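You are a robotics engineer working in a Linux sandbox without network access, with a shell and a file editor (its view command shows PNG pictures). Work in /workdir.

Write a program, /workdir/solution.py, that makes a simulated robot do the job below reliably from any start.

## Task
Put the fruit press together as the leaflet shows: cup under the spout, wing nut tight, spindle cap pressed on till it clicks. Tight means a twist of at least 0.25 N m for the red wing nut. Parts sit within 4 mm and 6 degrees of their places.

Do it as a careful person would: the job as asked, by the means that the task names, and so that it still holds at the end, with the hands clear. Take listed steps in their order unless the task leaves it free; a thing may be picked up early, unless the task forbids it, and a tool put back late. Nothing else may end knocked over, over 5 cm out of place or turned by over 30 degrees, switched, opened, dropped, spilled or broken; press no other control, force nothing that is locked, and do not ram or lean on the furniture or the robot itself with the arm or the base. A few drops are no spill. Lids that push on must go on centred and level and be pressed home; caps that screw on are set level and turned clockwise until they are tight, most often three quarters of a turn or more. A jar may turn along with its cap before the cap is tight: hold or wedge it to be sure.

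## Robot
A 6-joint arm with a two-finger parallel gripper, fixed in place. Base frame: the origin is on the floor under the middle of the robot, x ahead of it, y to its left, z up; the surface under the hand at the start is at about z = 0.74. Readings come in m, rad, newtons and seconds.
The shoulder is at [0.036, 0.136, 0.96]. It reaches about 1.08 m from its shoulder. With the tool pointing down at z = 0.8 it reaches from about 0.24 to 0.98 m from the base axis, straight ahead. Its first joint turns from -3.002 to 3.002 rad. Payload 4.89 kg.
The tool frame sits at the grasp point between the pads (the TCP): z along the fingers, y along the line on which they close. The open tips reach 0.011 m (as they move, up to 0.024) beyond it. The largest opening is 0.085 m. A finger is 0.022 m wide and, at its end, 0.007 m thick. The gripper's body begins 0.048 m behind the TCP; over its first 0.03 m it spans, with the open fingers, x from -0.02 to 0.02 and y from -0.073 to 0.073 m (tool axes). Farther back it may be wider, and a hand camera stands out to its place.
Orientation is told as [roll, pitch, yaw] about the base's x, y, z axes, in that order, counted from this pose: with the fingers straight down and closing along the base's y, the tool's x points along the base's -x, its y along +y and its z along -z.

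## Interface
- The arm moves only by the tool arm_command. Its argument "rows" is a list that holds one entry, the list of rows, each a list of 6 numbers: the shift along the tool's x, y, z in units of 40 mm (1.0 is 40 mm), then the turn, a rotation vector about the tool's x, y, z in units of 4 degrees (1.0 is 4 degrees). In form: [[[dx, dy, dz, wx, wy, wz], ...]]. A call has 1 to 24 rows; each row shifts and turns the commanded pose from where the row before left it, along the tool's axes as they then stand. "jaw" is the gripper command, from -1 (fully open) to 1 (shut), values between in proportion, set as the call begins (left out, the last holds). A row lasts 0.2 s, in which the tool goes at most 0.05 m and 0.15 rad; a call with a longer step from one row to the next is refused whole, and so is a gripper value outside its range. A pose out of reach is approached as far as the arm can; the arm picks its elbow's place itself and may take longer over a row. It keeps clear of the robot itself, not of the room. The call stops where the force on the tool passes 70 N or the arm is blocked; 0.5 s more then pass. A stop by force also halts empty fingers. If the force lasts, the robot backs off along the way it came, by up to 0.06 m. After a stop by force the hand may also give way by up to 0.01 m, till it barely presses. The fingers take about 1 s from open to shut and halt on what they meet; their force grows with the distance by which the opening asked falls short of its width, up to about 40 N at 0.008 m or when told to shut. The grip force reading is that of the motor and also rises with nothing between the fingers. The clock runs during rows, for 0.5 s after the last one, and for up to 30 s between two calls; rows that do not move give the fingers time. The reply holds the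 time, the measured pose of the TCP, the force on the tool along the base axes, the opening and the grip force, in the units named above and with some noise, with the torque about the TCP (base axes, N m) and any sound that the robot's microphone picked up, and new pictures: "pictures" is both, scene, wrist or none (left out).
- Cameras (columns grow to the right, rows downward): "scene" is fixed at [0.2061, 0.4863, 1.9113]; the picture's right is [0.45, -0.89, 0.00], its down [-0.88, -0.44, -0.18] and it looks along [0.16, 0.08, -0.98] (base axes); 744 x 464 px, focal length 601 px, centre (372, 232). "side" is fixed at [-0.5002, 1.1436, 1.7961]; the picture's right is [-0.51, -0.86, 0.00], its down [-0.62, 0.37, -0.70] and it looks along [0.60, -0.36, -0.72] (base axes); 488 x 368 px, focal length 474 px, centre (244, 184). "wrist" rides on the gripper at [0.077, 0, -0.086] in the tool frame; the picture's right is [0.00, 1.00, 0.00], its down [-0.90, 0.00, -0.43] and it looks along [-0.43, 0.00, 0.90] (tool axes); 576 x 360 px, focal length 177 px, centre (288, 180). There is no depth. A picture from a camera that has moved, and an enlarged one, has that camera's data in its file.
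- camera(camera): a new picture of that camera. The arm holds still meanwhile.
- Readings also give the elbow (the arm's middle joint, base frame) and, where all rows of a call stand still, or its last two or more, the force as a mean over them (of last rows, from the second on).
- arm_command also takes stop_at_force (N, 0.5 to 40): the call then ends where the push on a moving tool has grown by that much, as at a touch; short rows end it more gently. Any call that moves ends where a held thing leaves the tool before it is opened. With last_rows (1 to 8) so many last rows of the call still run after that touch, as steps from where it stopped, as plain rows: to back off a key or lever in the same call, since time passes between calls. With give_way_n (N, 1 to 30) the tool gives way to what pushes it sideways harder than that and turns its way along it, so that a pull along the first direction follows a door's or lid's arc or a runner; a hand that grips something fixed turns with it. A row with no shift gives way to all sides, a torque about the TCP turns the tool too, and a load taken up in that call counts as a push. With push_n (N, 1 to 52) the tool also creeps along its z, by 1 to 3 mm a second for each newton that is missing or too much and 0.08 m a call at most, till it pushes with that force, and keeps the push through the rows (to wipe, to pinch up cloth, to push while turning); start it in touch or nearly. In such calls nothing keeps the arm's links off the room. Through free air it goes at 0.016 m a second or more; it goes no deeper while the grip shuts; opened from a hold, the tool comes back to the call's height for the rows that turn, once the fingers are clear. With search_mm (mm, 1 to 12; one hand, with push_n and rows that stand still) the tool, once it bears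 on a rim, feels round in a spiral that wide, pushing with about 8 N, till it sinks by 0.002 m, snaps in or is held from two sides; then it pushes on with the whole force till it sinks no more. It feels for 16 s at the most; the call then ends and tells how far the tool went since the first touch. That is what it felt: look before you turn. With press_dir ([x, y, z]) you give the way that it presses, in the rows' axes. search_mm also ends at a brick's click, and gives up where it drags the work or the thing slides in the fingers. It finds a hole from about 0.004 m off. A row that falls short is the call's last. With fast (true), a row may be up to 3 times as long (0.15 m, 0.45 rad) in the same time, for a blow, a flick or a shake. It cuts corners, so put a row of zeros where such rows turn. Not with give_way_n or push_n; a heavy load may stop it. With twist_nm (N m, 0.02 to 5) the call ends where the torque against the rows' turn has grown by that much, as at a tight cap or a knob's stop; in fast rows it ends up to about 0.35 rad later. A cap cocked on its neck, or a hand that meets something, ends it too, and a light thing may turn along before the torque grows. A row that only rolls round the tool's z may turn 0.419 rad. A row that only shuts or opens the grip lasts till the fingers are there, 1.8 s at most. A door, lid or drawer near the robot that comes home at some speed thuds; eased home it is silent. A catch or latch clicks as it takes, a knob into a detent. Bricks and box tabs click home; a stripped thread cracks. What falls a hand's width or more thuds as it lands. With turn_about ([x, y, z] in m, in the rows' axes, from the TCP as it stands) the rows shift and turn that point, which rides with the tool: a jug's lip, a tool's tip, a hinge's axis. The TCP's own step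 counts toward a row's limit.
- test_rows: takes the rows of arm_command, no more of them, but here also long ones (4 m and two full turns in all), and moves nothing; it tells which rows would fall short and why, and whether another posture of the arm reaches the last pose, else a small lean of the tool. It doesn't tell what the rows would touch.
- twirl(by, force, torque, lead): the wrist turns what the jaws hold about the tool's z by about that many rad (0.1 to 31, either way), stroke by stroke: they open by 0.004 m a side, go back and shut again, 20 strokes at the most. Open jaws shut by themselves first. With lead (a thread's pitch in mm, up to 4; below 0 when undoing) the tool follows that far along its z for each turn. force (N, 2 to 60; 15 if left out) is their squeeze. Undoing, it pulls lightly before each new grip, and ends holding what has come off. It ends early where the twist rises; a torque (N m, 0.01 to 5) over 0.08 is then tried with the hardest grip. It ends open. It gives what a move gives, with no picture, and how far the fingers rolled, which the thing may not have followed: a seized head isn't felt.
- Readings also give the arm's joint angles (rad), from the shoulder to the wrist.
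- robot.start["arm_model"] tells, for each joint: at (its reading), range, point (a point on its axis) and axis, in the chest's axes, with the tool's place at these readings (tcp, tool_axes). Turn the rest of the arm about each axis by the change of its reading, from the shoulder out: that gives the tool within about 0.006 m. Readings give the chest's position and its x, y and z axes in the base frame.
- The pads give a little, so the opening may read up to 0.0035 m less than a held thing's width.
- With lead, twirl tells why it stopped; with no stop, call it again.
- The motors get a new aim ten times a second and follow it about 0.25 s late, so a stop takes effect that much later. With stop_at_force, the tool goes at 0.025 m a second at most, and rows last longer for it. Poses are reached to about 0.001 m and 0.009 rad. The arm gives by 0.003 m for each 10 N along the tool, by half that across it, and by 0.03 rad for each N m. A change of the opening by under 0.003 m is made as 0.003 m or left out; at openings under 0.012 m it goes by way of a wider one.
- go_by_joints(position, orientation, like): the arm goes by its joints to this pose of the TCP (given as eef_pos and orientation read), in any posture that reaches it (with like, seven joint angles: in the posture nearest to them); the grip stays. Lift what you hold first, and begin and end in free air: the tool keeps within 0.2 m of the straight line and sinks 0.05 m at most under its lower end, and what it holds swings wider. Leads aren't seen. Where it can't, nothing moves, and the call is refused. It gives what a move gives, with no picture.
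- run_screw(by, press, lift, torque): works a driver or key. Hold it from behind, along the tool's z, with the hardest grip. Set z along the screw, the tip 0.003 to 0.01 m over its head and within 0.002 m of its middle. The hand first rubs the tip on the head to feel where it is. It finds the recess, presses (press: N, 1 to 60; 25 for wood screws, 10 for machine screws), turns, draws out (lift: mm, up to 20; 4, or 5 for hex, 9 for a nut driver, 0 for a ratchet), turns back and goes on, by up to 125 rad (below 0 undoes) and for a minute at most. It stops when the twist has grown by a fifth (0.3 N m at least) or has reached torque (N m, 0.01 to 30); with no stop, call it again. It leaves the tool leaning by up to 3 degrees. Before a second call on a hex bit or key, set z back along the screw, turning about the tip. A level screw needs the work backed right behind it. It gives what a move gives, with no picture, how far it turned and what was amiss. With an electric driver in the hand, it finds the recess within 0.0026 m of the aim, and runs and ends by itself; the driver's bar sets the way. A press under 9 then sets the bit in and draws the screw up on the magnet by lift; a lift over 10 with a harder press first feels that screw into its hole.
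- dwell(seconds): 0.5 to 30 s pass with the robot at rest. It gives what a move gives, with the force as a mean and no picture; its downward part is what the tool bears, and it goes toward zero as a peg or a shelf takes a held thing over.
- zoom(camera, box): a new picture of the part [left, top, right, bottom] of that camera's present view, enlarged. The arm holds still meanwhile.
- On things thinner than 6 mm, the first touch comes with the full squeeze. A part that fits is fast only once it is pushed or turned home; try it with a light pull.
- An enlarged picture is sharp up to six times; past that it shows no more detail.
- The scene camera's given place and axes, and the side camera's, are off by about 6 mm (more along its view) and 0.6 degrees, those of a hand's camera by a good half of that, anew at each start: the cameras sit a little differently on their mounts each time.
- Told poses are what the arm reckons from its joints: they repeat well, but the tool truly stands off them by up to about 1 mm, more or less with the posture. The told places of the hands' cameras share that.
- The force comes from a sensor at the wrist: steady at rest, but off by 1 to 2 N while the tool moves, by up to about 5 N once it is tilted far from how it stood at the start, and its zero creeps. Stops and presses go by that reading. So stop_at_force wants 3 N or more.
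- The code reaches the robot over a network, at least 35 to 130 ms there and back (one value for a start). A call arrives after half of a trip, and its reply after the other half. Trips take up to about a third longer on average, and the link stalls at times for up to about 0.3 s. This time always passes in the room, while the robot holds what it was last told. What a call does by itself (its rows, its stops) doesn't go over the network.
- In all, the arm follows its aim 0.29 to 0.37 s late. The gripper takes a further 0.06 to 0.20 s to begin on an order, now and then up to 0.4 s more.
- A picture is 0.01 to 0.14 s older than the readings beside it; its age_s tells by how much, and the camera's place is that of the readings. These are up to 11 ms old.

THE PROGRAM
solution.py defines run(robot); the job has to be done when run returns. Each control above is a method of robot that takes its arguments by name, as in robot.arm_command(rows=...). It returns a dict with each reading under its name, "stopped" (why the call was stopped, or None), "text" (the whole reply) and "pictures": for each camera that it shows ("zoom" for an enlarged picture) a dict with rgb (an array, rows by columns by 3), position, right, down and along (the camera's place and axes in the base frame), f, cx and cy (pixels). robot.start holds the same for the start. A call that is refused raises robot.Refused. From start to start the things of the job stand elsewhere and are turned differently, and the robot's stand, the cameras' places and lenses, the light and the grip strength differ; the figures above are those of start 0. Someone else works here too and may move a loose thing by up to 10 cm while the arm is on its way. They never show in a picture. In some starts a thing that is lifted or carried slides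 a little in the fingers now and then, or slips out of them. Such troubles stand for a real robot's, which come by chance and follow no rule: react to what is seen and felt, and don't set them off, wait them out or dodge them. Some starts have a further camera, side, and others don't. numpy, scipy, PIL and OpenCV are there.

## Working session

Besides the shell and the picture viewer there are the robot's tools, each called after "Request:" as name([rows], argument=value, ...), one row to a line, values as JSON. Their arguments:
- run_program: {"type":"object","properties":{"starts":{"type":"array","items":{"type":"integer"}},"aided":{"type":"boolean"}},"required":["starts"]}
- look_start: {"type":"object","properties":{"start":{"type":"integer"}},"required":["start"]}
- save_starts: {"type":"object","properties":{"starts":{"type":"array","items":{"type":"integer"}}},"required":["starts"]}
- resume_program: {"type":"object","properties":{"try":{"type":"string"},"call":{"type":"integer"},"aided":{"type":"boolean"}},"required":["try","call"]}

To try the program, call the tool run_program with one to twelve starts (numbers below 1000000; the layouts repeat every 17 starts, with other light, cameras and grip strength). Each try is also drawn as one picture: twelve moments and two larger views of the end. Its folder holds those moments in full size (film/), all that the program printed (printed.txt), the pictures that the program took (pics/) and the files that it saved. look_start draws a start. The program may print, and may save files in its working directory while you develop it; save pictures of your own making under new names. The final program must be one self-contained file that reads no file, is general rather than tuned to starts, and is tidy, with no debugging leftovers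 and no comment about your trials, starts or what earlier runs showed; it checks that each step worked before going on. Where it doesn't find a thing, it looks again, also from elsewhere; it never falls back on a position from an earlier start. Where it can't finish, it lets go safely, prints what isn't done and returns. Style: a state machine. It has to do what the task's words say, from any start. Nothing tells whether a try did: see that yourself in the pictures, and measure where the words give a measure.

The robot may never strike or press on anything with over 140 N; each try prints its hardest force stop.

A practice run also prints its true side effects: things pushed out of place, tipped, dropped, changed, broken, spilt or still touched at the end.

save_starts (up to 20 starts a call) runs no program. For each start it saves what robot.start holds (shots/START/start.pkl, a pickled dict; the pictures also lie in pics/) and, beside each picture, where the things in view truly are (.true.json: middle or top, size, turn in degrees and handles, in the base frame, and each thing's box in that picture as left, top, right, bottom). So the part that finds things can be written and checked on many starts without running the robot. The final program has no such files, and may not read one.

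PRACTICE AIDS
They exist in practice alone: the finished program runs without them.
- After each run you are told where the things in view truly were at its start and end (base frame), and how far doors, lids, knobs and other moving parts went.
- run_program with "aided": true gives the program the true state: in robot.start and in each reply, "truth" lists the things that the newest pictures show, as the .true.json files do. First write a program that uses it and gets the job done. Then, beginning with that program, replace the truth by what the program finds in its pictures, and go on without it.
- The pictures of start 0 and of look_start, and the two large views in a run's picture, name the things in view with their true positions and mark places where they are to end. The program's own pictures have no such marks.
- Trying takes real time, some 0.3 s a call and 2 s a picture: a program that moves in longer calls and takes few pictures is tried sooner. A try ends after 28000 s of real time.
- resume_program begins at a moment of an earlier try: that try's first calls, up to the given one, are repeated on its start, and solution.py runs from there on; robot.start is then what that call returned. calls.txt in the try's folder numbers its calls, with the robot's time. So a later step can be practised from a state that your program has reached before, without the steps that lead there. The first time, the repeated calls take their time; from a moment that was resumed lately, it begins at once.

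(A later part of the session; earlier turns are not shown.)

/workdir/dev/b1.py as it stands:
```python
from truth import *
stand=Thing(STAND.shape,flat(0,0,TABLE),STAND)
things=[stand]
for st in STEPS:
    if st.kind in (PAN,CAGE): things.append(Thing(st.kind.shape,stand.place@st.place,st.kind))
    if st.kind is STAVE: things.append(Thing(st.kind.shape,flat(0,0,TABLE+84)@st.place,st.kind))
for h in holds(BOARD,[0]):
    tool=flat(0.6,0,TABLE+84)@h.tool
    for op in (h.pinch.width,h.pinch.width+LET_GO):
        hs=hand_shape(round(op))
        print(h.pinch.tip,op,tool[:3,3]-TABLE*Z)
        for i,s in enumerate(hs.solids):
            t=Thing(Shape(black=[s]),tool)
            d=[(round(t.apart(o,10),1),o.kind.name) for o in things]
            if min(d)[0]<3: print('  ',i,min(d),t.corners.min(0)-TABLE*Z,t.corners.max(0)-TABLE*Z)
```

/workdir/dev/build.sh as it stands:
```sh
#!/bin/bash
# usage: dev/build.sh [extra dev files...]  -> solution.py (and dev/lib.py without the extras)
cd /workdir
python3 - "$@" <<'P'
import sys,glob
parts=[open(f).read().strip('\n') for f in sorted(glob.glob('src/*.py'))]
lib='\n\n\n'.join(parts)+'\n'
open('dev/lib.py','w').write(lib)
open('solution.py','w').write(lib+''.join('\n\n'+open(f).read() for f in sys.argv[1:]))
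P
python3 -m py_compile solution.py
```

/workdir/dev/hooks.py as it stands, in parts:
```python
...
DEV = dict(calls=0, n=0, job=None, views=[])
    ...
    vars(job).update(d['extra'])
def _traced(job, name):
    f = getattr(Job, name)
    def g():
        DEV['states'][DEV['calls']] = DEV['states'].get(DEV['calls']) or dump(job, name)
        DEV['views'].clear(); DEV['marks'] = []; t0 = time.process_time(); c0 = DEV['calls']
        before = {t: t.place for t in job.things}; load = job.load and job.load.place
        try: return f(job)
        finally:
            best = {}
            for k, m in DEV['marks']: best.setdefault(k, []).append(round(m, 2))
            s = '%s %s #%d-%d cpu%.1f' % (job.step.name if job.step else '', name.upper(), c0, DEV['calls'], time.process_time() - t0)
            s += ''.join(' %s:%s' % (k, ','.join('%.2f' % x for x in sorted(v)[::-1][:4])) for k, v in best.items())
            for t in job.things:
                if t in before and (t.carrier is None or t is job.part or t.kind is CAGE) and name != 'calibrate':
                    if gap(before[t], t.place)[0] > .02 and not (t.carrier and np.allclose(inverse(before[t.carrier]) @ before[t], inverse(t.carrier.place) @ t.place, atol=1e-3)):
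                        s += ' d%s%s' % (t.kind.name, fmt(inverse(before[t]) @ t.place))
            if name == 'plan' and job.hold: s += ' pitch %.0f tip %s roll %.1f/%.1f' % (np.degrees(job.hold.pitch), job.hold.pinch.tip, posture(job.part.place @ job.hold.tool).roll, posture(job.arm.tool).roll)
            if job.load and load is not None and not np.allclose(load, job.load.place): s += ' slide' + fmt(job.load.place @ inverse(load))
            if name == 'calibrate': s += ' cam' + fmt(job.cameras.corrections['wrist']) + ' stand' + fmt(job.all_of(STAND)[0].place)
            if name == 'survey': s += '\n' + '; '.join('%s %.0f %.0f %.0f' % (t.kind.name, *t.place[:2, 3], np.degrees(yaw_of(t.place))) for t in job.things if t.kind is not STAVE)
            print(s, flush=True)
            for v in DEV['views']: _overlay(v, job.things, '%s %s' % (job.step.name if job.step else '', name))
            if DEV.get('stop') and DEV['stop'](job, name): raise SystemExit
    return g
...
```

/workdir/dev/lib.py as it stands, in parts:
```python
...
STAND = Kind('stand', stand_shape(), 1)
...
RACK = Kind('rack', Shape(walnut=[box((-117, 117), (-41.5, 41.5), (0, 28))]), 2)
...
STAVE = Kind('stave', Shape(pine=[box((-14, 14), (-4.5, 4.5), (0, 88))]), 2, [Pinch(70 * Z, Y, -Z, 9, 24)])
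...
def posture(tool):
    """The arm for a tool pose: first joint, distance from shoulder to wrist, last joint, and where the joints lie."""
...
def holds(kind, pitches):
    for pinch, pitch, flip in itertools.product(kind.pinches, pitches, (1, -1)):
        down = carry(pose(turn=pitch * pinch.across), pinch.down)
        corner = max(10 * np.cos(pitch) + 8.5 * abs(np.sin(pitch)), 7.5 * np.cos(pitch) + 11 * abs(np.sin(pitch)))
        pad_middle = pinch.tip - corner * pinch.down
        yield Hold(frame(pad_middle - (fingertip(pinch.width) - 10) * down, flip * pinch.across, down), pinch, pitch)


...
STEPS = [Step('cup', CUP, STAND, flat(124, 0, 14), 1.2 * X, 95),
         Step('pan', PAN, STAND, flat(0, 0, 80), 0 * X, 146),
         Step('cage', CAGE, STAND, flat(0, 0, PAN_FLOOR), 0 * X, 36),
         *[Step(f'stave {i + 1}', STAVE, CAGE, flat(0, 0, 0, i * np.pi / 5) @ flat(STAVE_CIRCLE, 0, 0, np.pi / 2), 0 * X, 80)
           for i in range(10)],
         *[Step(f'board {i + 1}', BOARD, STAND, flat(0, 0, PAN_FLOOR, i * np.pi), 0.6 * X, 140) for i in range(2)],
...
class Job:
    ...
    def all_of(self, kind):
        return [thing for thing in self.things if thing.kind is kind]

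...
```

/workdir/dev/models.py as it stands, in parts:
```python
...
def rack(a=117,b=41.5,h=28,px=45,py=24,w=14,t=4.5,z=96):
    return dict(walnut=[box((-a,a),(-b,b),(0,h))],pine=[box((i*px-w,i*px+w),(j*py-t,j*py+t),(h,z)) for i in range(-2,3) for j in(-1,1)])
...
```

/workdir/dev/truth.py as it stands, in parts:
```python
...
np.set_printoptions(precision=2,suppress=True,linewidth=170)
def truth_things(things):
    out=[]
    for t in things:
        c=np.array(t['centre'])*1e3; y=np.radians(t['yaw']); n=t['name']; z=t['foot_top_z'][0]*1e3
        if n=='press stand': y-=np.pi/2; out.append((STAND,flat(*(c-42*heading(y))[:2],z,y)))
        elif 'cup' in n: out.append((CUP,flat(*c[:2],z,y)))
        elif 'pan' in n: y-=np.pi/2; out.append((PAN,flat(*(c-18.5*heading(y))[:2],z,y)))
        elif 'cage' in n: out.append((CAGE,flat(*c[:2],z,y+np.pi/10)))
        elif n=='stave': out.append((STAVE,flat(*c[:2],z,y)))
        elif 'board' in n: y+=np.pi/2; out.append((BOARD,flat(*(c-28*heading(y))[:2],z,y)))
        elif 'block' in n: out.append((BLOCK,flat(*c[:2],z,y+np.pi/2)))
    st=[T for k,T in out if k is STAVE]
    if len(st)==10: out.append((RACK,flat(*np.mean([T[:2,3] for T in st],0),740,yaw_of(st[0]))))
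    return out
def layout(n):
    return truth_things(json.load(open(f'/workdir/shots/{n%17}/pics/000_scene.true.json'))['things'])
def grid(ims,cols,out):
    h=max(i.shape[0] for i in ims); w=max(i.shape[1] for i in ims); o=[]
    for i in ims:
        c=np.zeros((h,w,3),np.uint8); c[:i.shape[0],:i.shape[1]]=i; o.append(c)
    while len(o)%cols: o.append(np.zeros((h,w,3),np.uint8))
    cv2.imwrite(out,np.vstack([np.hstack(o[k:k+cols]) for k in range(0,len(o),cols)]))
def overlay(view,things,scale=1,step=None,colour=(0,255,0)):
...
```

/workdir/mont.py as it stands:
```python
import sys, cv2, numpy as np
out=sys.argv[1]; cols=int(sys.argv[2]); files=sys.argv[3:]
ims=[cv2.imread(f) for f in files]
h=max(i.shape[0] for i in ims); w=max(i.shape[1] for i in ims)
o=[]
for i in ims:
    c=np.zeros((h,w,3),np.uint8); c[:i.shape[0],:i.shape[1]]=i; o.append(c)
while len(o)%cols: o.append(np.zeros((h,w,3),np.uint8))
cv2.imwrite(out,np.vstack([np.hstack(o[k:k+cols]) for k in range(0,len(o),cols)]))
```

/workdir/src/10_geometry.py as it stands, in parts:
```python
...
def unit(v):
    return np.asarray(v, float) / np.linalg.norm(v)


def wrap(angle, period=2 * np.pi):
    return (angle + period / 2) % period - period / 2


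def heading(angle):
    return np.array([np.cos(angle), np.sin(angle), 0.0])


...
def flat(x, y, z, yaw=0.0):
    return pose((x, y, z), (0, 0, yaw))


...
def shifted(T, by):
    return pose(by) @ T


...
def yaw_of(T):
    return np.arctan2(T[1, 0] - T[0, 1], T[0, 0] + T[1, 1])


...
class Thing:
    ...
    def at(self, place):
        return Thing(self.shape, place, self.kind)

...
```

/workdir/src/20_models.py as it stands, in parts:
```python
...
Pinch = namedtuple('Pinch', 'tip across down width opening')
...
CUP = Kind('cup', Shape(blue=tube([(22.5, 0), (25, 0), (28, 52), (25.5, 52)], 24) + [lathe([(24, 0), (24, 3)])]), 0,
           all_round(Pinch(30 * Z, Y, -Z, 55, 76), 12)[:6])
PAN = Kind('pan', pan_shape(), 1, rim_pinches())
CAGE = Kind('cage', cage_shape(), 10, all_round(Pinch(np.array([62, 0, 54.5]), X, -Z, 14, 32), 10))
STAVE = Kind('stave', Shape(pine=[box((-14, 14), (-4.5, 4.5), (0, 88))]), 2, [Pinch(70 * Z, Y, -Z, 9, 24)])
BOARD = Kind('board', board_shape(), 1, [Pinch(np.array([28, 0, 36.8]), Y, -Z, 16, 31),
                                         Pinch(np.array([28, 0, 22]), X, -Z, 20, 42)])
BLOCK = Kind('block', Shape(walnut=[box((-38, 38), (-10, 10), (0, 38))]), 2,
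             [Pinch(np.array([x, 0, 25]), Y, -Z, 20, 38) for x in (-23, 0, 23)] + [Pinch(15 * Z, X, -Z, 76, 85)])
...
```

View /workdir/pics/m1.png

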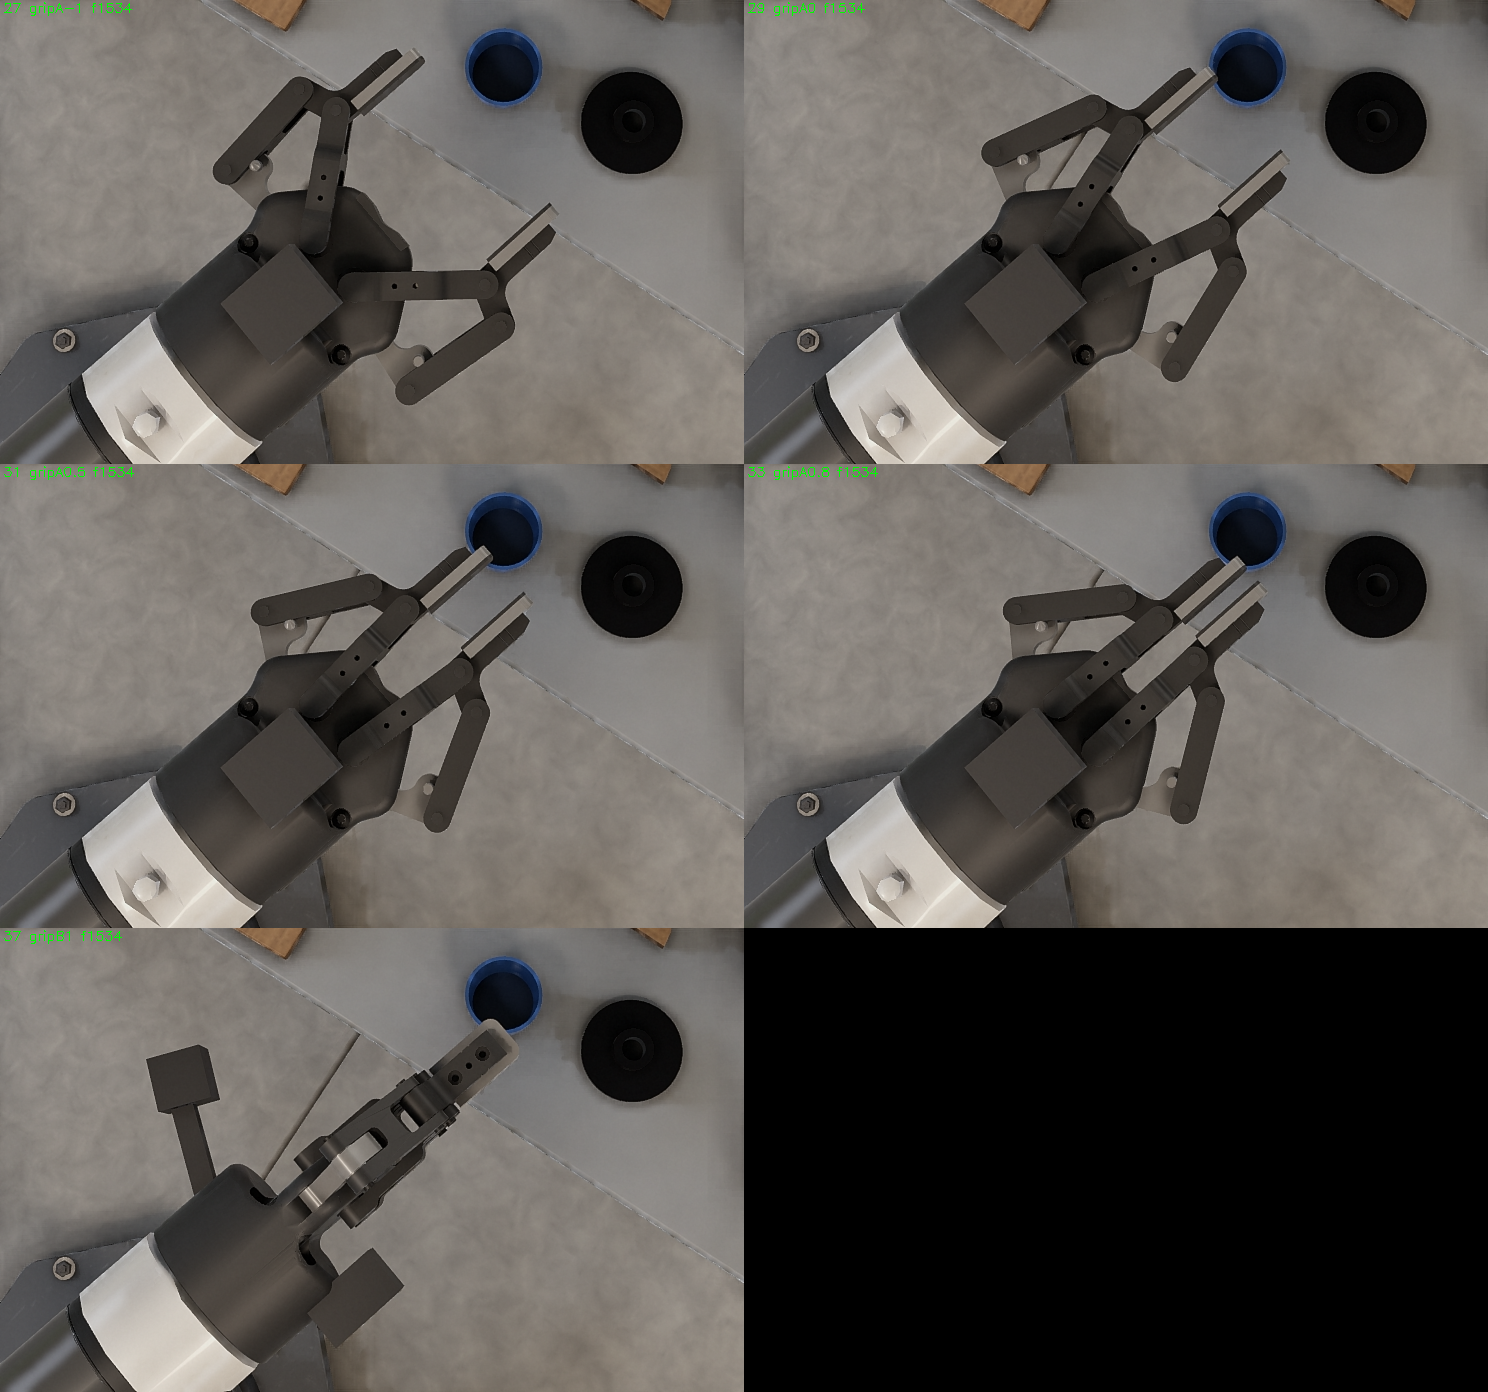

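View /workdir/pics/m2.png

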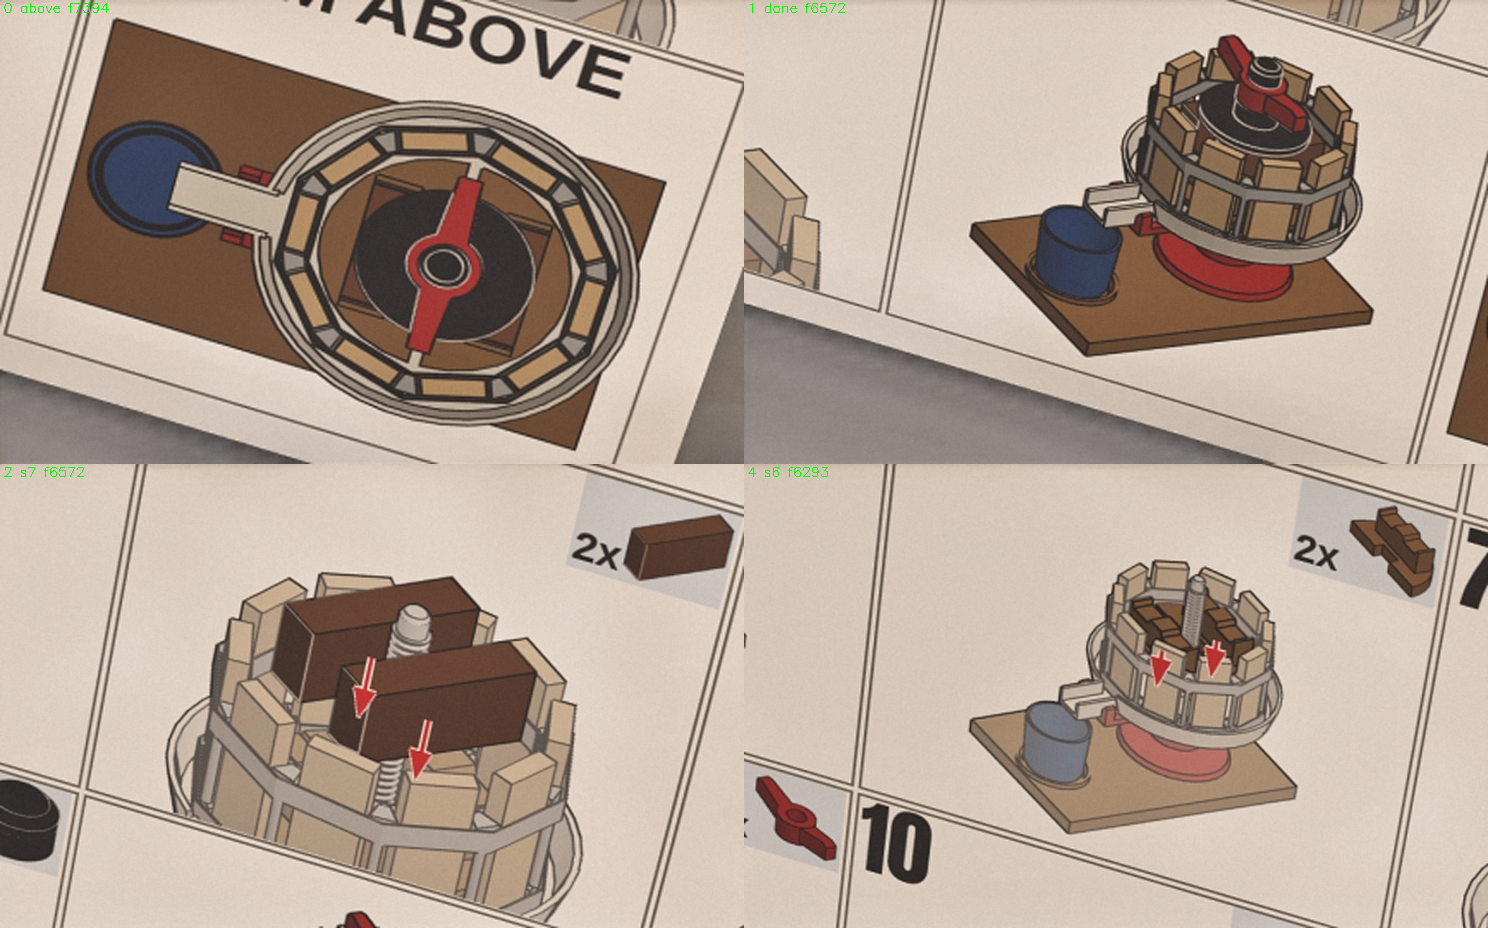

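```bash
cd /workdir/dev && cat > b2.py <<'E'
from truth import *
for n in range(17):
    L=layout(n); rack=[T for k,T in L if k is RACK][0]; st=[T for k,T in L if k is STAND][0]
    out=[]
    for p in (0,15,30):
        out.append(max(min(posture(shifted(T@h.tool,25*Z)).stretch for h in holds(STAVE,np.radians([-p,p]))) for k,T in L if k is STAVE))
    az=np.arctan2(rack[1,3],rack[0,3]-60)
    h=next(holds(STAVE,[0]))
    hov=max(posture(shifted(st@flat(0,0,84)@s.place@h.tool,72*Z)).stretch for s in STEPS if s.kind is STAVE)
    print(n,'rack r %.0f rel yaw %.0f'%(np.hypot(rack[0,3]-60,rack[1,3]),np.degrees(wrap(yaw_of(rack)-az,np.pi))),np.round(out),'stand r %.0f rel %.0f hov %.0f'%(np.hypot(st[0,3]-60,st[1,3]),np.degrees(wrap(yaw_of(st)-np.arctan2(st[1,3],st[0,3]-60))),hov),
      {k.name:round(np.hypot(T[0,3]-60,T[1,3])) for k,T in L if k not in (STAVE,RACK,STAND)})
E
python3 b2.py; cat ../shots/0/pics/000_scene.true.json | head -c 1500
```

```text
0 rack r 789 rel yaw 72 [748. 722. 699.] stand r 750 rel -117 hov 752 {'cup': 544, 'pan': 970, 'cage': 814, 'board': 579, 'block': 658}
1 rack r 801 rel yaw 80 [749. 732. 719.] stand r 735 rel -16 hov 735 {'cup': 560, 'pan': 963, 'cage': 839, 'board': 628, 'block': 524}
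2 rack r 794 rel yaw -88 [730. 723. 728.] stand r 727 rel -108 hov 730 {'cup': 585, 'pan': 868, 'cage': 807, 'board': 652, 'block': 591}
3 rack r 876 rel yaw -84 [816. 804. 804.] stand r 830 rel 130 hov 826 {'cup': 600, 'pan': 982, 'cage': 732, 'board': 713, 'block': 638}
4 rack r 835 rel yaw -85 [775. 763. 765.] stand r 650 rel 168 hov 657 {'cup': 539, 'pan': 908, 'cage': 679, 'board': 641, 'block': 711}
5 rack r 889 rel yaw -83 [832. 818. 812.] stand r 769 rel -6 hov 769 {'cup': 658, 'pan': 1005, 'cage': 847, 'board': 875, 'block': 1018}
6 rack r 722 rel yaw -77 [675. 652. 635.] stand r 776 rel -113 hov 776 {'cup': 517, 'pan': 945, 'cage': 752, 'board': 848, 'block': 822}
7 rack r 821 rel yaw -76 [775. 753. 735.] stand r 704 rel -106 hov 709 {'cup': 558, 'pan': 957, 'cage': 735, 'board': 962, 'block': 644}
8 rack r 810 rel yaw 69 [772. 743. 718.] stand r 836 rel 160 hov 831 {'cup': 591, 'pan': 976, 'cage': 723, 'board': 655, 'block': 774}
9 rack r 735 rel yaw -82 [680. 664. 661.] stand r 717 rel 71 hov 721 {'cup': 513, 'pan': 882, 'cage': 673, 'board': 846, 'block': 702}
10 rack r 808 rel yaw -81 [755. 738. 725.] stand r 743 rel -32 hov 746 {'cup': 531, 'pan': 958, 'cage': 804, 'board': 668, 'block': 652}
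11 rack r 770 rel yaw 84 [714. 701. 697.] stand r 728 rel 147 hov 731 {'cup': 580, 'pan': 955, 'cage': 720, 'board': 643, 'block': 578}
12 rack r 805 rel yaw -78 [757. 736. 719.] stand r 736 rel -70 hov 739 {'cup': 533, 'pan': 961, 'cage': 772, 'board': 981, 'block': 664}
13 rack r 795 rel yaw -78 [746. 725. 709.] stand r 727 rel -14 hov 729 {'cup': 513, 'pan': 959, 'cage': 657, 'board': 656, 'block': 707}
14 rack r 840 rel yaw -83 [783. 768. 762.] stand r 854 rel 173 hov 850 {'cup': 656, 'pan': 929, 'cage': 928, 'board': 713, 'block': 1018}
15 rack r 828 rel yaw -89 [763. 757. 761.] stand r 793 rel 136 hov 792 {'cup': 550, 'pan': 980, 'cage': 819, 'board': 649, 'block': 555}
16 rack r 864 rel yaw -69 [826. 797. 773.] stand r 782 rel -31 hov 782 {'cup': 606, 'pan': 980, 'cage': 811, 'board': 712, 'block': 648}
{"time_s": 0.0, "things": [{"name": "press stand", "centre": [0.318, 0.685, 0.845], "size": [0.144, 0.236, 0.211], "yaw": 45.0, "tilt": 0, "foot_top_z": [0.74, 0.951], "box": [242, 190, 379, 297]}, {"name": "blue juice cup", "centre": [0.327, 0.474, 0.766], "size": [0.055, 0.055, 0.052], "yaw": -43.0, "tilt": 0, "foot_top_z": [0.74, 0.792], "box": [396, 269, 426, 300]}, {"name": "white juice pan", "centre": [0.189, 0.947, 0.751], "size": [0.162, 0.199, 0.022], "yaw": -48.0, "tilt": 0, "foot_top_z": [0.74, 0.762], "box": [116, 192, 200, 294]}, {"name": "hoop cage", "centre": [0.019, 0.813, 0.773], "size": [0.145, 0.138, 0.066], "yaw": 111.0, "tilt": 0, "foot_top_z": [0.74, 0.806], "box": [128, 314, 217, 394]}, {"name": "stave", "centre": [0.574, 0.613, 0.792], "size": [0.028, 0.009, 0.088], "yaw": -65.0, "tilt": 0, "foot_top_z": [0.748, 0.836], "box": [393, 129, 410, 146]}, {"name": "stave", "centre": [0.593, 0.572, 0.792], "size": [0.028, 0.009, 0.088], "yaw": -65.0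, "tilt": 0, "foot_top_z": [0.748, 0.836], "box": [416, 130, 434, 146]}, {"name": "stave", "centre": [0.612, 0.532, 0.792], "size": [0.028, 0.009, 0.088], "yaw": -65.0, "tilt": 0, "foot_top_z": [0.748, 0.836], "box": [438, 130, 458, 147]}, {"name": "stave", "centre": [0.631, 0.491, 0.792], "size": [0.028, 0.009, 0.088], "yaw": -65.0, "tilt": 0, "foot_top_z": [0.748, 0.836], "box": [461, 131, 482, 147]}, {"name": "stave", "centre": [0.65, 0.45, 0.792], "size": [0.028, 0.009, 0.088], "yaw": -65.0, "tilt": 0, "foot_to
```

```bash
cd /workdir && python3 - <<'E'
import re
p='src/20_models.py'; s=open(p).read()
s=s.replace("Pinch(np.array([28, 0, 36.8]), Y, -Z, 16, 31)","Pinch(np.array([24, 0, 36.8]), Y, unit((-0.04, 0, -1)), 16, 31)")
s=s.replace("[Pinch(70 * Z, Y, -Z, 9, 24)])","[Pinch(70 * Z, Y, -Z, 9, 24),\n                                                                         Pinch(72 * Z, X, -Z, 28, 31.5)])")
open(p,'w').write(s)
p='dev/hooks.py'; s=open(p).read()
s=s.replace("""            print(s, flush=True)
""","""            if DEV.get('truth') and DEV['views']: s += _versus(job)
            print(s, flush=True)
""")
s=s.replace("def _traced(job, name):","""def truth_things(things):
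    out = []
    for t in things:
        c = np.array(t['centre']) * 1e3; y = np.radians(t['yaw']); n = t['name']; z = t['foot_top_z'][0] * 1e3
        if n == 'press stand': y -= np.pi / 2; out.append((STAND, flat(*(c - 42 * heading(y))[:2], z, y), t))
        elif 'cup' in n: out.append((CUP, flat(*c[:2], z, y), t))
        elif 'pan' in n: y -= np.pi / 2; out.append((PAN, flat(*(c - 18.5 * heading(y))[:2], z, y), t))
        elif 'cage' in n: out.append((CAGE, flat(*c[:2], z, y + np.pi / 10), t))
        elif n == 'stave': out.append((STAVE, flat(*c[:2], z, y), t))
        elif 'board' in n: y += np.pi / 2; out.append((BOARD, flat(*(c - 28 * heading(y))[:2], z, y), t))
        elif 'block' in n: out.append((BLOCK, flat(*c[:2], z, y + np.pi / 2), t))
    return out
def _versus(job):
    s = ''; T = truth_things(DEV['truth']); L = job.all_of(STAND)[:1] + (job.all_of(CAGE)[:1] if 'cage' in job.fitted else [])
    if job.part is not None: L.append(job.part.at(job.arm.tool @ job.load.place) if job.load else job.part)
    for t in L:
        c = [(np.linalg.norm(P[:3, 3] - t.place[:3, 3]), P, d) for k, P, d in T if k is t.kind]
        if c and min(c, key=lambda x: x[0])[0] < 30:
            _, P, d = min(c, key=lambda x: x[0])
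            s += ' T%s(%.1f %.1f %.1f %.0f t%s)' % (t.kind.name, *(t.place - P)[:3, 3], np.degrees(wrap(yaw_of(t.place) - yaw_of(P), 2 * np.pi / (t.kind.turns or 1000))), d['tilt'])
    return s
def _traced(job, name):""")
open(p,'w').write(s)
E
dev/build.sh dev/hooks.py; cd dev; python3 b1.py | head -12; python3 p1.py
```

```text
[24.   0.  36.8] 16 [ 25.58   0.   145.23]
   4 (np.float64(0.7), 'stave') [ 13.41  28.46 165.2 ] [ 41.61  66.54 221.85]
   9 (np.float64(0.7), 'stave') [ 13.41 -66.54 165.2 ] [ 41.61 -28.46 221.85]
[24.   0.  36.8] 19.5 [ 25.58   0.   145.23]
   4 (np.float64(0.6), 'stave') [ 13.41  30.46 165.32] [ 41.63  66.54 222.23]
   9 (np.float64(0.6), 'stave') [ 13.41 -66.54 165.32] [ 41.63 -30.46 222.23]
[24.   0.  36.8] 16 [ 25.58   0.   145.23]
   4 (np.float64(0.7), 'stave') [ 13.41 -66.54 165.2 ] [ 41.61 -28.46 221.85]
   9 (np.float64(0.7), 'stave') [ 13.41  28.46 165.2 ] [ 41.61  66.54 221.85]
[24.   0.  36.8] 19.5 [ 25.58   0.   145.23]
   4 (np.float64(0.6), 'stave') [ 13.41 -66.54 165.32] [ 41.63 -30.46 222.23]
   9 (np.float64(0.6), 'stave') [ 13.41  30.46 165.32] [ 41.63  66.54 222.23]
0 1s cup p0 r14.7/13.5; pan p15 r2.2/8.8; cage p0 r25.0/2.0; board 1 p0 r25.0/0.6; block 1 p-15 r25.0/2.4
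1 1s cup p0 r25.0/13.4; pan p0 r2.2/10.6; cage p0 r25.0/2.0; board 1 p0 r25.0/0.6; block 1 p15 r25.0/2.5
2 1s cup p0 r25.0/13.4; pan p0 r2.2/10.6; cage p0 r25.0/1.9; board 1 p0 r25.0/0.6; block 1 p-15 r25.0/2.4
3 1s cup p0 r25.0/13.4; pan p0 r2.2/10.6; cage p0 r25.0/2.0; stave 7 p0 r19.6/4.0 HOV810; stave 8 p-15 r18.3/4.0 HOV814; stave 9 p-15 r17.6/4.0; stave 10 p-30 r25.0/3.9; board 1 p0 r25.0/0.6; block 1 p-15 r25.0/2.4
4 1s cup p0 r25.0/13.4; pan p0 r2.2/10.6; cage p0 r25.0/2.0; board 1 p0 r25.0/0.6; block 1 p15 r25.0/2.4
5 1s cup p0 r25.0/13.5; pan p15 r2.2/10.7; cage p0 r25.0/2.0; stave 6 NONE; stave 7 NONE; stave 8 p-45 r18.4/1.4; stave 9 p-45 r18.4/1.4; stave 10 p-45 r25.0/1.4; board 1 p0 r25.0/0.6; block 1 NONE
6 1s cup p0 r25.0/13.4; pan p0 r2.2/10.6; cage p0 r25.0/1.9; board 1 p0 r25.0/0.6; block 1 p-15 r19.5/2.4
7 1s cup p0 r25.0/13.4; pan p0 r2.2/10.6; cage p0 r25.0/1.9; board 1 NONE; block 1 p-15 r25.0/2.4
8 1s cup p0 r25.0/13.4; pan p0 r2.2/10.4; cage p0 r25.0/2.0; stave 2 p0 r17.1/4.0 HOV811; stave 3 p15 r17.3/4.0 HOV811; stave 4 p15 r17.8/4.0 HOV815; stave 5 p0 r20.2/4.0 HOV815; board 1 p0 r25.0/0.6; block 1 p15 r25.0/2.4
9 1s cup p0 r25.0/13.4; pan p0 r2.2/10.6; cage p0 r25.0/2.0; board 1 p0 r25.0/0.6; block 1 p15 r25.0/2.4
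10 1s cup p0 r25.0/13.5; pan p0 r2.2/10.6; cage p0 r25.0/2.0; board 1 p0 r25.0/0.6; block 1 p-15 r25.0/2.4
11 1s cup p0 r25.0/13.4; pan p0 r2.2/10.6; cage p0 r25.0/2.0; board 1 p0 r25.0/0.6; block 1 p15 r25.0/2.4
12 1s cup p0 r25.0/13.4; pan p0 r2.2/10.4; cage p0 r25.0/2.0; board 1 NONE; block 1 p15 r25.0/2.4
13 1s cup p0 r25.0/13.4; pan p0 r2.2/10.4; cage p0 r25.0/2.0; board 1 p0 r25.0/0.6; block 1 p15 r25.0/2.4
14 1s cup p0 r25.0/13.5; pan p0 r2.2/10.6; cage p0 r25.0/2.0; stave 3 p-15 r17.3/4.0; stave 4 NONE; stave 5 p-15 r17.8/4.0 HOV813; stave 6 p15 r14.6/4.0; board 1 p0 r25.0/0.6; block 1 NONE
15 1s cup p0 r25.0/13.5; pan p0 r2.2/10.6; cage p0 r25.0/2.0; board 1 p0 r25.0/0.6; block 1 p-15 r25.0/2.5
16 1s cup p0 r25.0/13.4; pan p0 r2.2/10.4; cage p0 r25.0/2.0; stave 9 p-15 r18.3/4.0; stave 10 p-15 r25.0/4.0; board 1 p0 r25.0/0.6; block 1 p-15 r25.0/2.5
```

Request:
run_program(starts=[13], aided=true)

```text
start 13: the program ran to its end; ended at 60 s after 23 calls; force stops 0; side effects: none; picture: runs/008_start13/film.png
truly, at the start (base frame, m): press stand middle [0.451, 0.661, 0.845], turned 136.0 degrees; blue juice cup middle [0.403, 0.381, 0.766], turned 125.0 degrees; white juice pan middle [0.258, 0.93, 0.751], turned 54.0 degrees; hoop cage middle [0.165, 0.649, 0.773], turned -6.0 degrees; stave middle [0.656, 0.469, 0.792], turned -46.0 degrees; stave middle [0.687, 0.436, 0.792], turned -46.0 degrees; stave middle [0.718, 0.404, 0.792], turned -46.0 degrees; stave middle [0.749, 0.371, 0.792], turned -46.0 degrees; stave middle [0.78, 0.338, 0.792], turned -46.0 degrees; stave middle [0.691, 0.502, 0.792], turned -46.0 degrees; stave middle [0.722, 0.469, 0.792], turned -46.0 degrees; stave middle [0.753, 0.437, 0.792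], turned -46.0 degrees; stave middle [0.784, 0.404, 0.792], turned -46.0 degrees; stave middle [0.815, 0.371, 0.792], turned -46.0 degrees; half-round pressing board middle [0.686, 0.221, 0.761], turned -143.0 degrees; pressing block middle [0.751, 0.148, 0.759], turned -29.0 degrees
truly, at the end (base frame, m): press stand middle [0.508, 0.633, 0.845], turned 140.0 degrees; blue juice cup middle [0.403, 0.381, 0.766], turned 125.0 degrees; white juice pan middle [0.258, 0.93, 0.751], turned 54.0 degrees; hoop cage middle [0.165, 0.649, 0.773], turned -6.0 degrees; stave middle [0.656, 0.469, 0.792], turned -46.0 degrees; stave middle [0.687, 0.436, 0.792], turned -46.0 degrees; stave middle [0.718, 0.404, 0.792], turned -46.0 degrees; stave middle [0.749, 0.371, 0.792], turned -46.0 degrees; stave middle [0.78, 0.338, 0.792], turned -46.0 degrees; stave middle [0.691, 0.502, 0.792], turned -46.0 degrees; stave middle [0.722, 0.469, 0.792], turned -46.0 degrees; stave middle [0.753, 0.437, 0.792], turned -46.0 degrees; stave middle [0.784, 0.404, 0.792], turned -46.0 degrees; stave middle [0.815, 0.371, 0.792], turned -46.0 degrees; half-round pressing board middle [0.686, 0.221, 0.761], turned -143.0 degrees; pressing block middle [0.751, 0.148, 0.759], turned -29.0 degrees
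 SURVEY #0-6 cpu29.8 stand:0.63,0.24,0.24,0.23 rack:0.60,0.11,0.07,0.00 leaflet:0.48,0.12,0.11,0.06 pan:0.48,0.45,0.42,0.41 cage:0.40,0.32,0.31,0.29 cup:0.47,0.47,0.13,0.00 plate:0.78,0.77,0.17,0.17 wing nut:0.79,0.78,0.32,0.30 board:0.64,0.58,0.30,0.29 block:0.84,0.80,0.75,0.40 cap:0.54,0.52,0.29,0.24
stand 417 642 47; rack 732 434 134; leaflet 625 786 58; pan 237 953 144; cage 162 659 16; cup 400 392 3; plate 544 368 -0; wing nut 314 467 146; board 666 257 -53; board 857 538 61; block 749 162 61; block 492 282 150; cap 617 590 -0 Tstand(-5.0 11.6 -0.0 1 t0)
   #7 t34.5 {'jaw': -1.0} z380.0 F [0.0, 0.2, 0.0] M [-0.04, 0.01, 0.0] w85.2/0N 
 CALIBRATE #6-19 cpu1.5 cam[2.0 2.1 -0.4 | 0.3 -0.4 -0.2] stand[420.5 644.4 740.0 | 0.0 -0.0 44.8]
cup CHOOSE #19-19 cpu0.0
cup PLAN #19-19 cpu0.1 pitch 0 tip [ 0.  0. 30.] roll 0.0/2.3
   #20 t54.3 {'jaw': -0.7811764705882354} z270.5 F [-0.1, 0.0, 0.7] M [-0.01, -0.03, 0.0] w76.4/0N 
cup APPROACH #19-23 cpu0.2 Tcup(0.2 13.0 -0.0 -0 t0)
Traceback (most recent call last):
  File "solution.py", line 1278, in run
    job.run()
    ~~~~~~~^^
  File "solution.py", line 946, in run
    state = state()
  File "solution.py", line 1247, in g
    try: return f(job)
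                ~^^^^^
  File "solution.py", line 1084, in approach
    raise GiveUp('part not seen')
<run_path>.GiveUp: part not seen
```

```bash
cd /workdir && ls runs/008_start13; cat runs/008_start13/calls.txt; python3 mont.py pics/m1.png 2 $(ls runs/008_start13/ov_*.jpg | tail -5)
```

```text
calls.txt
film
film.png
ov_003.jpg
ov_004.jpg
ov_005.jpg
ov_006.jpg
ov_010.jpg
ov_013.jpg
ov_016.jpg
ov_019.jpg
ov_023.jpg
pics
printed.txt
solution.py
states.pkl
1 1.6 s arm_command
2 3.0 s arm_command
3 3.1 s camera
4 3.2 s zoom
5 3.4 s zoom
6 3.5 s zoom
7 34.5 s arm_command
8 37.7 s arm_command
9 38.8 s arm_command
10 39.0 s zoom
11 41.9 s arm_command
12 43.9 s arm_command
13 44.0 s zoom
14 45.6 s arm_command
15 47.8 s arm_command
16 47.9 s zoom
17 50.1 s arm_command
18 52.1 s arm_command
19 52.2 s zoom
20 54.3 s arm_command
21 56.9 s arm_command
22 59.6 s arm_command
23 59.8 s zoom
```

View /workdir/pics/m1.png

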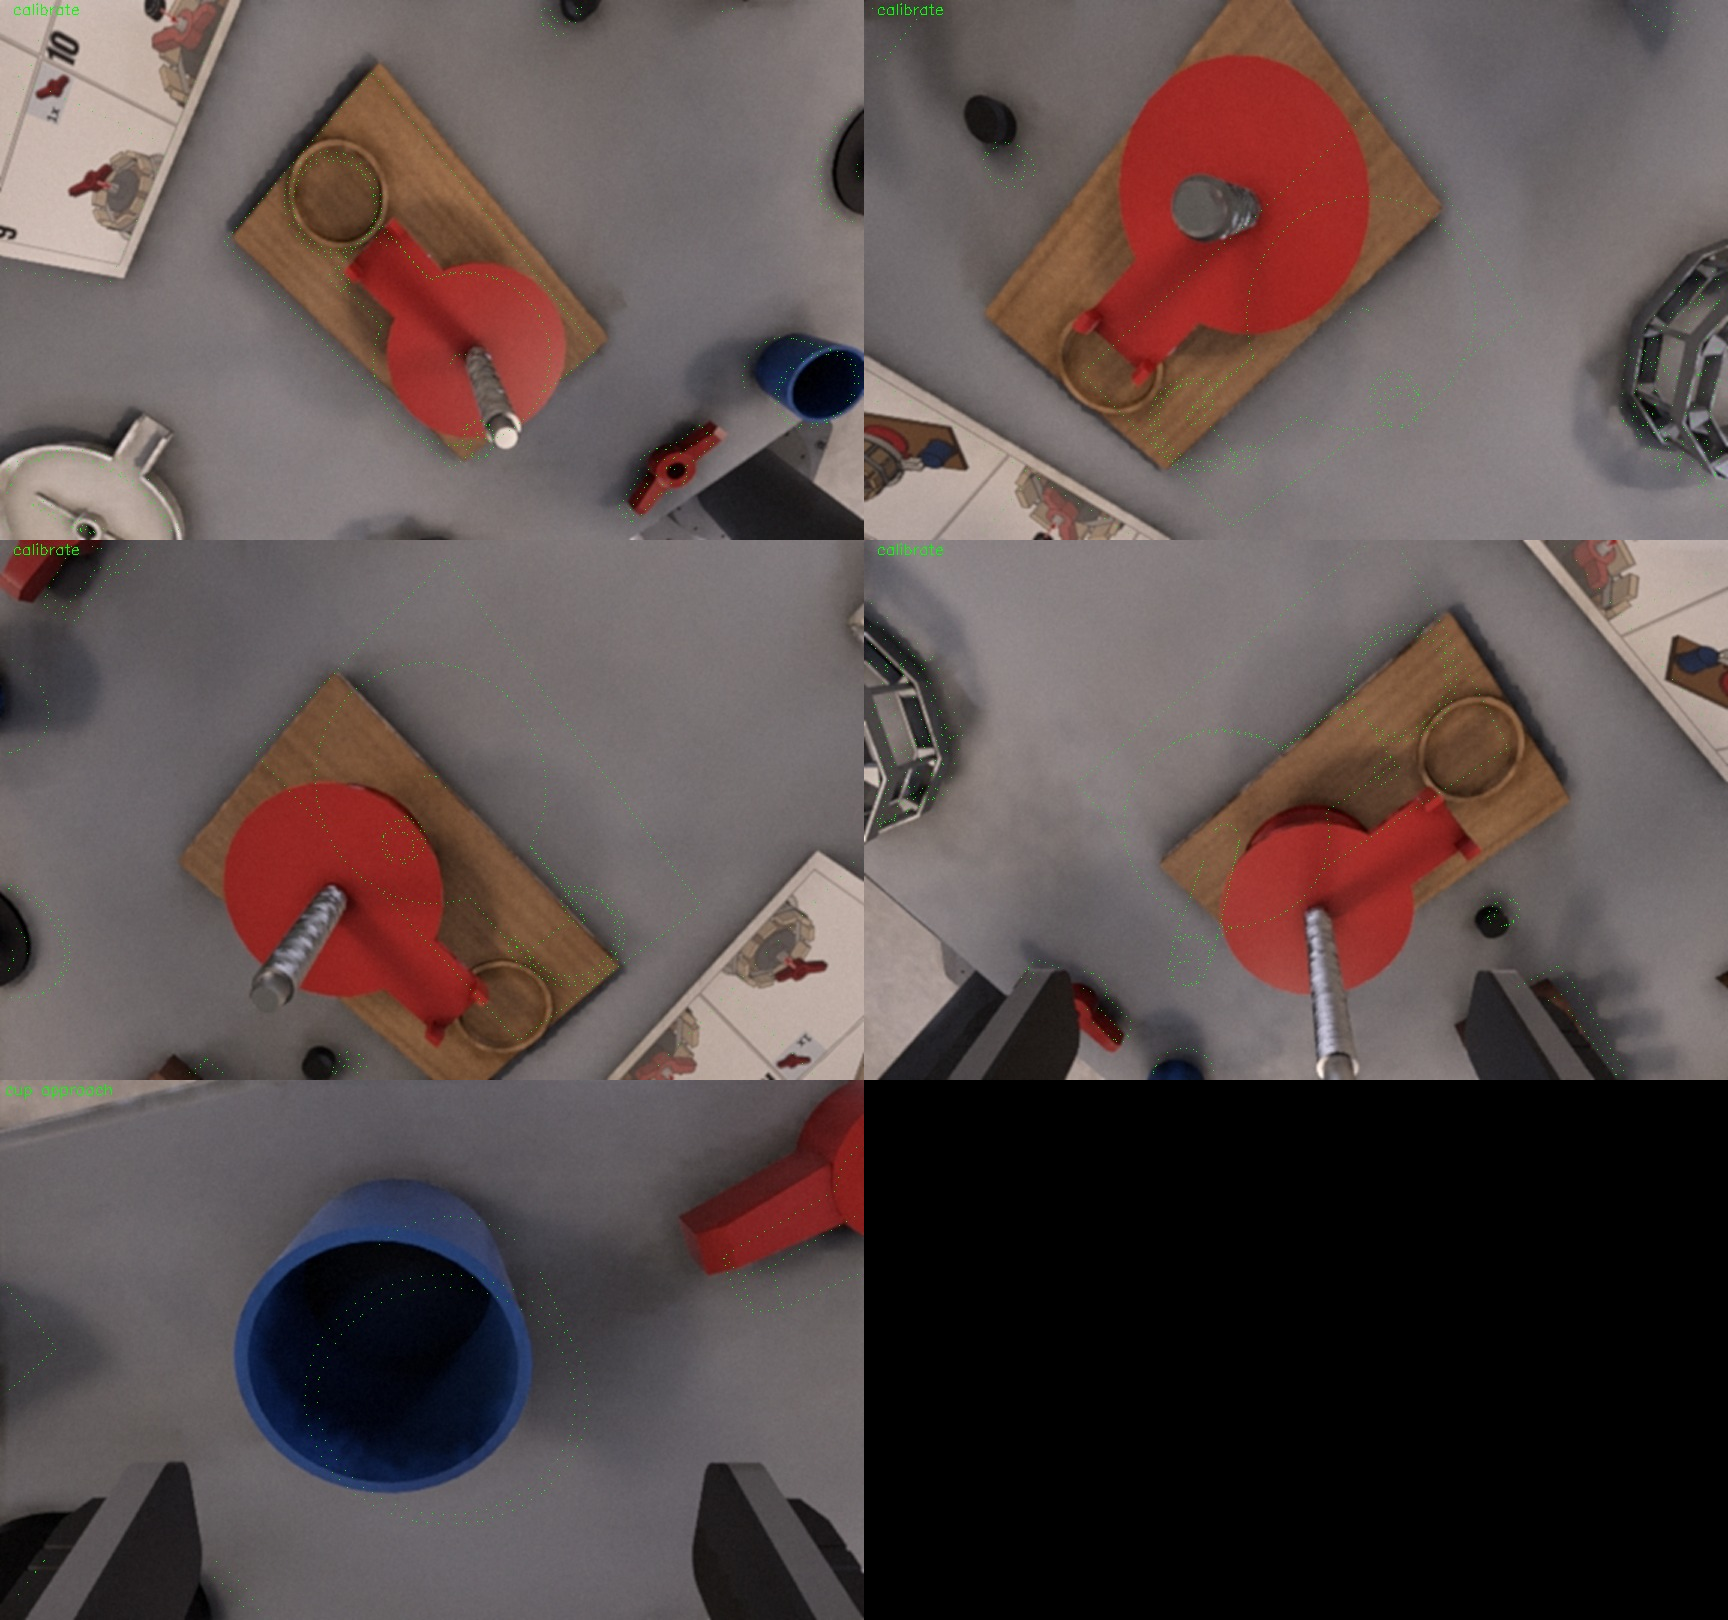

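```bash
cd /workdir && python3 mont.py pics/m1.png 2 $(ls runs/008_start13/ov_*.jpg | head -4)
```

```text
(no output)
```

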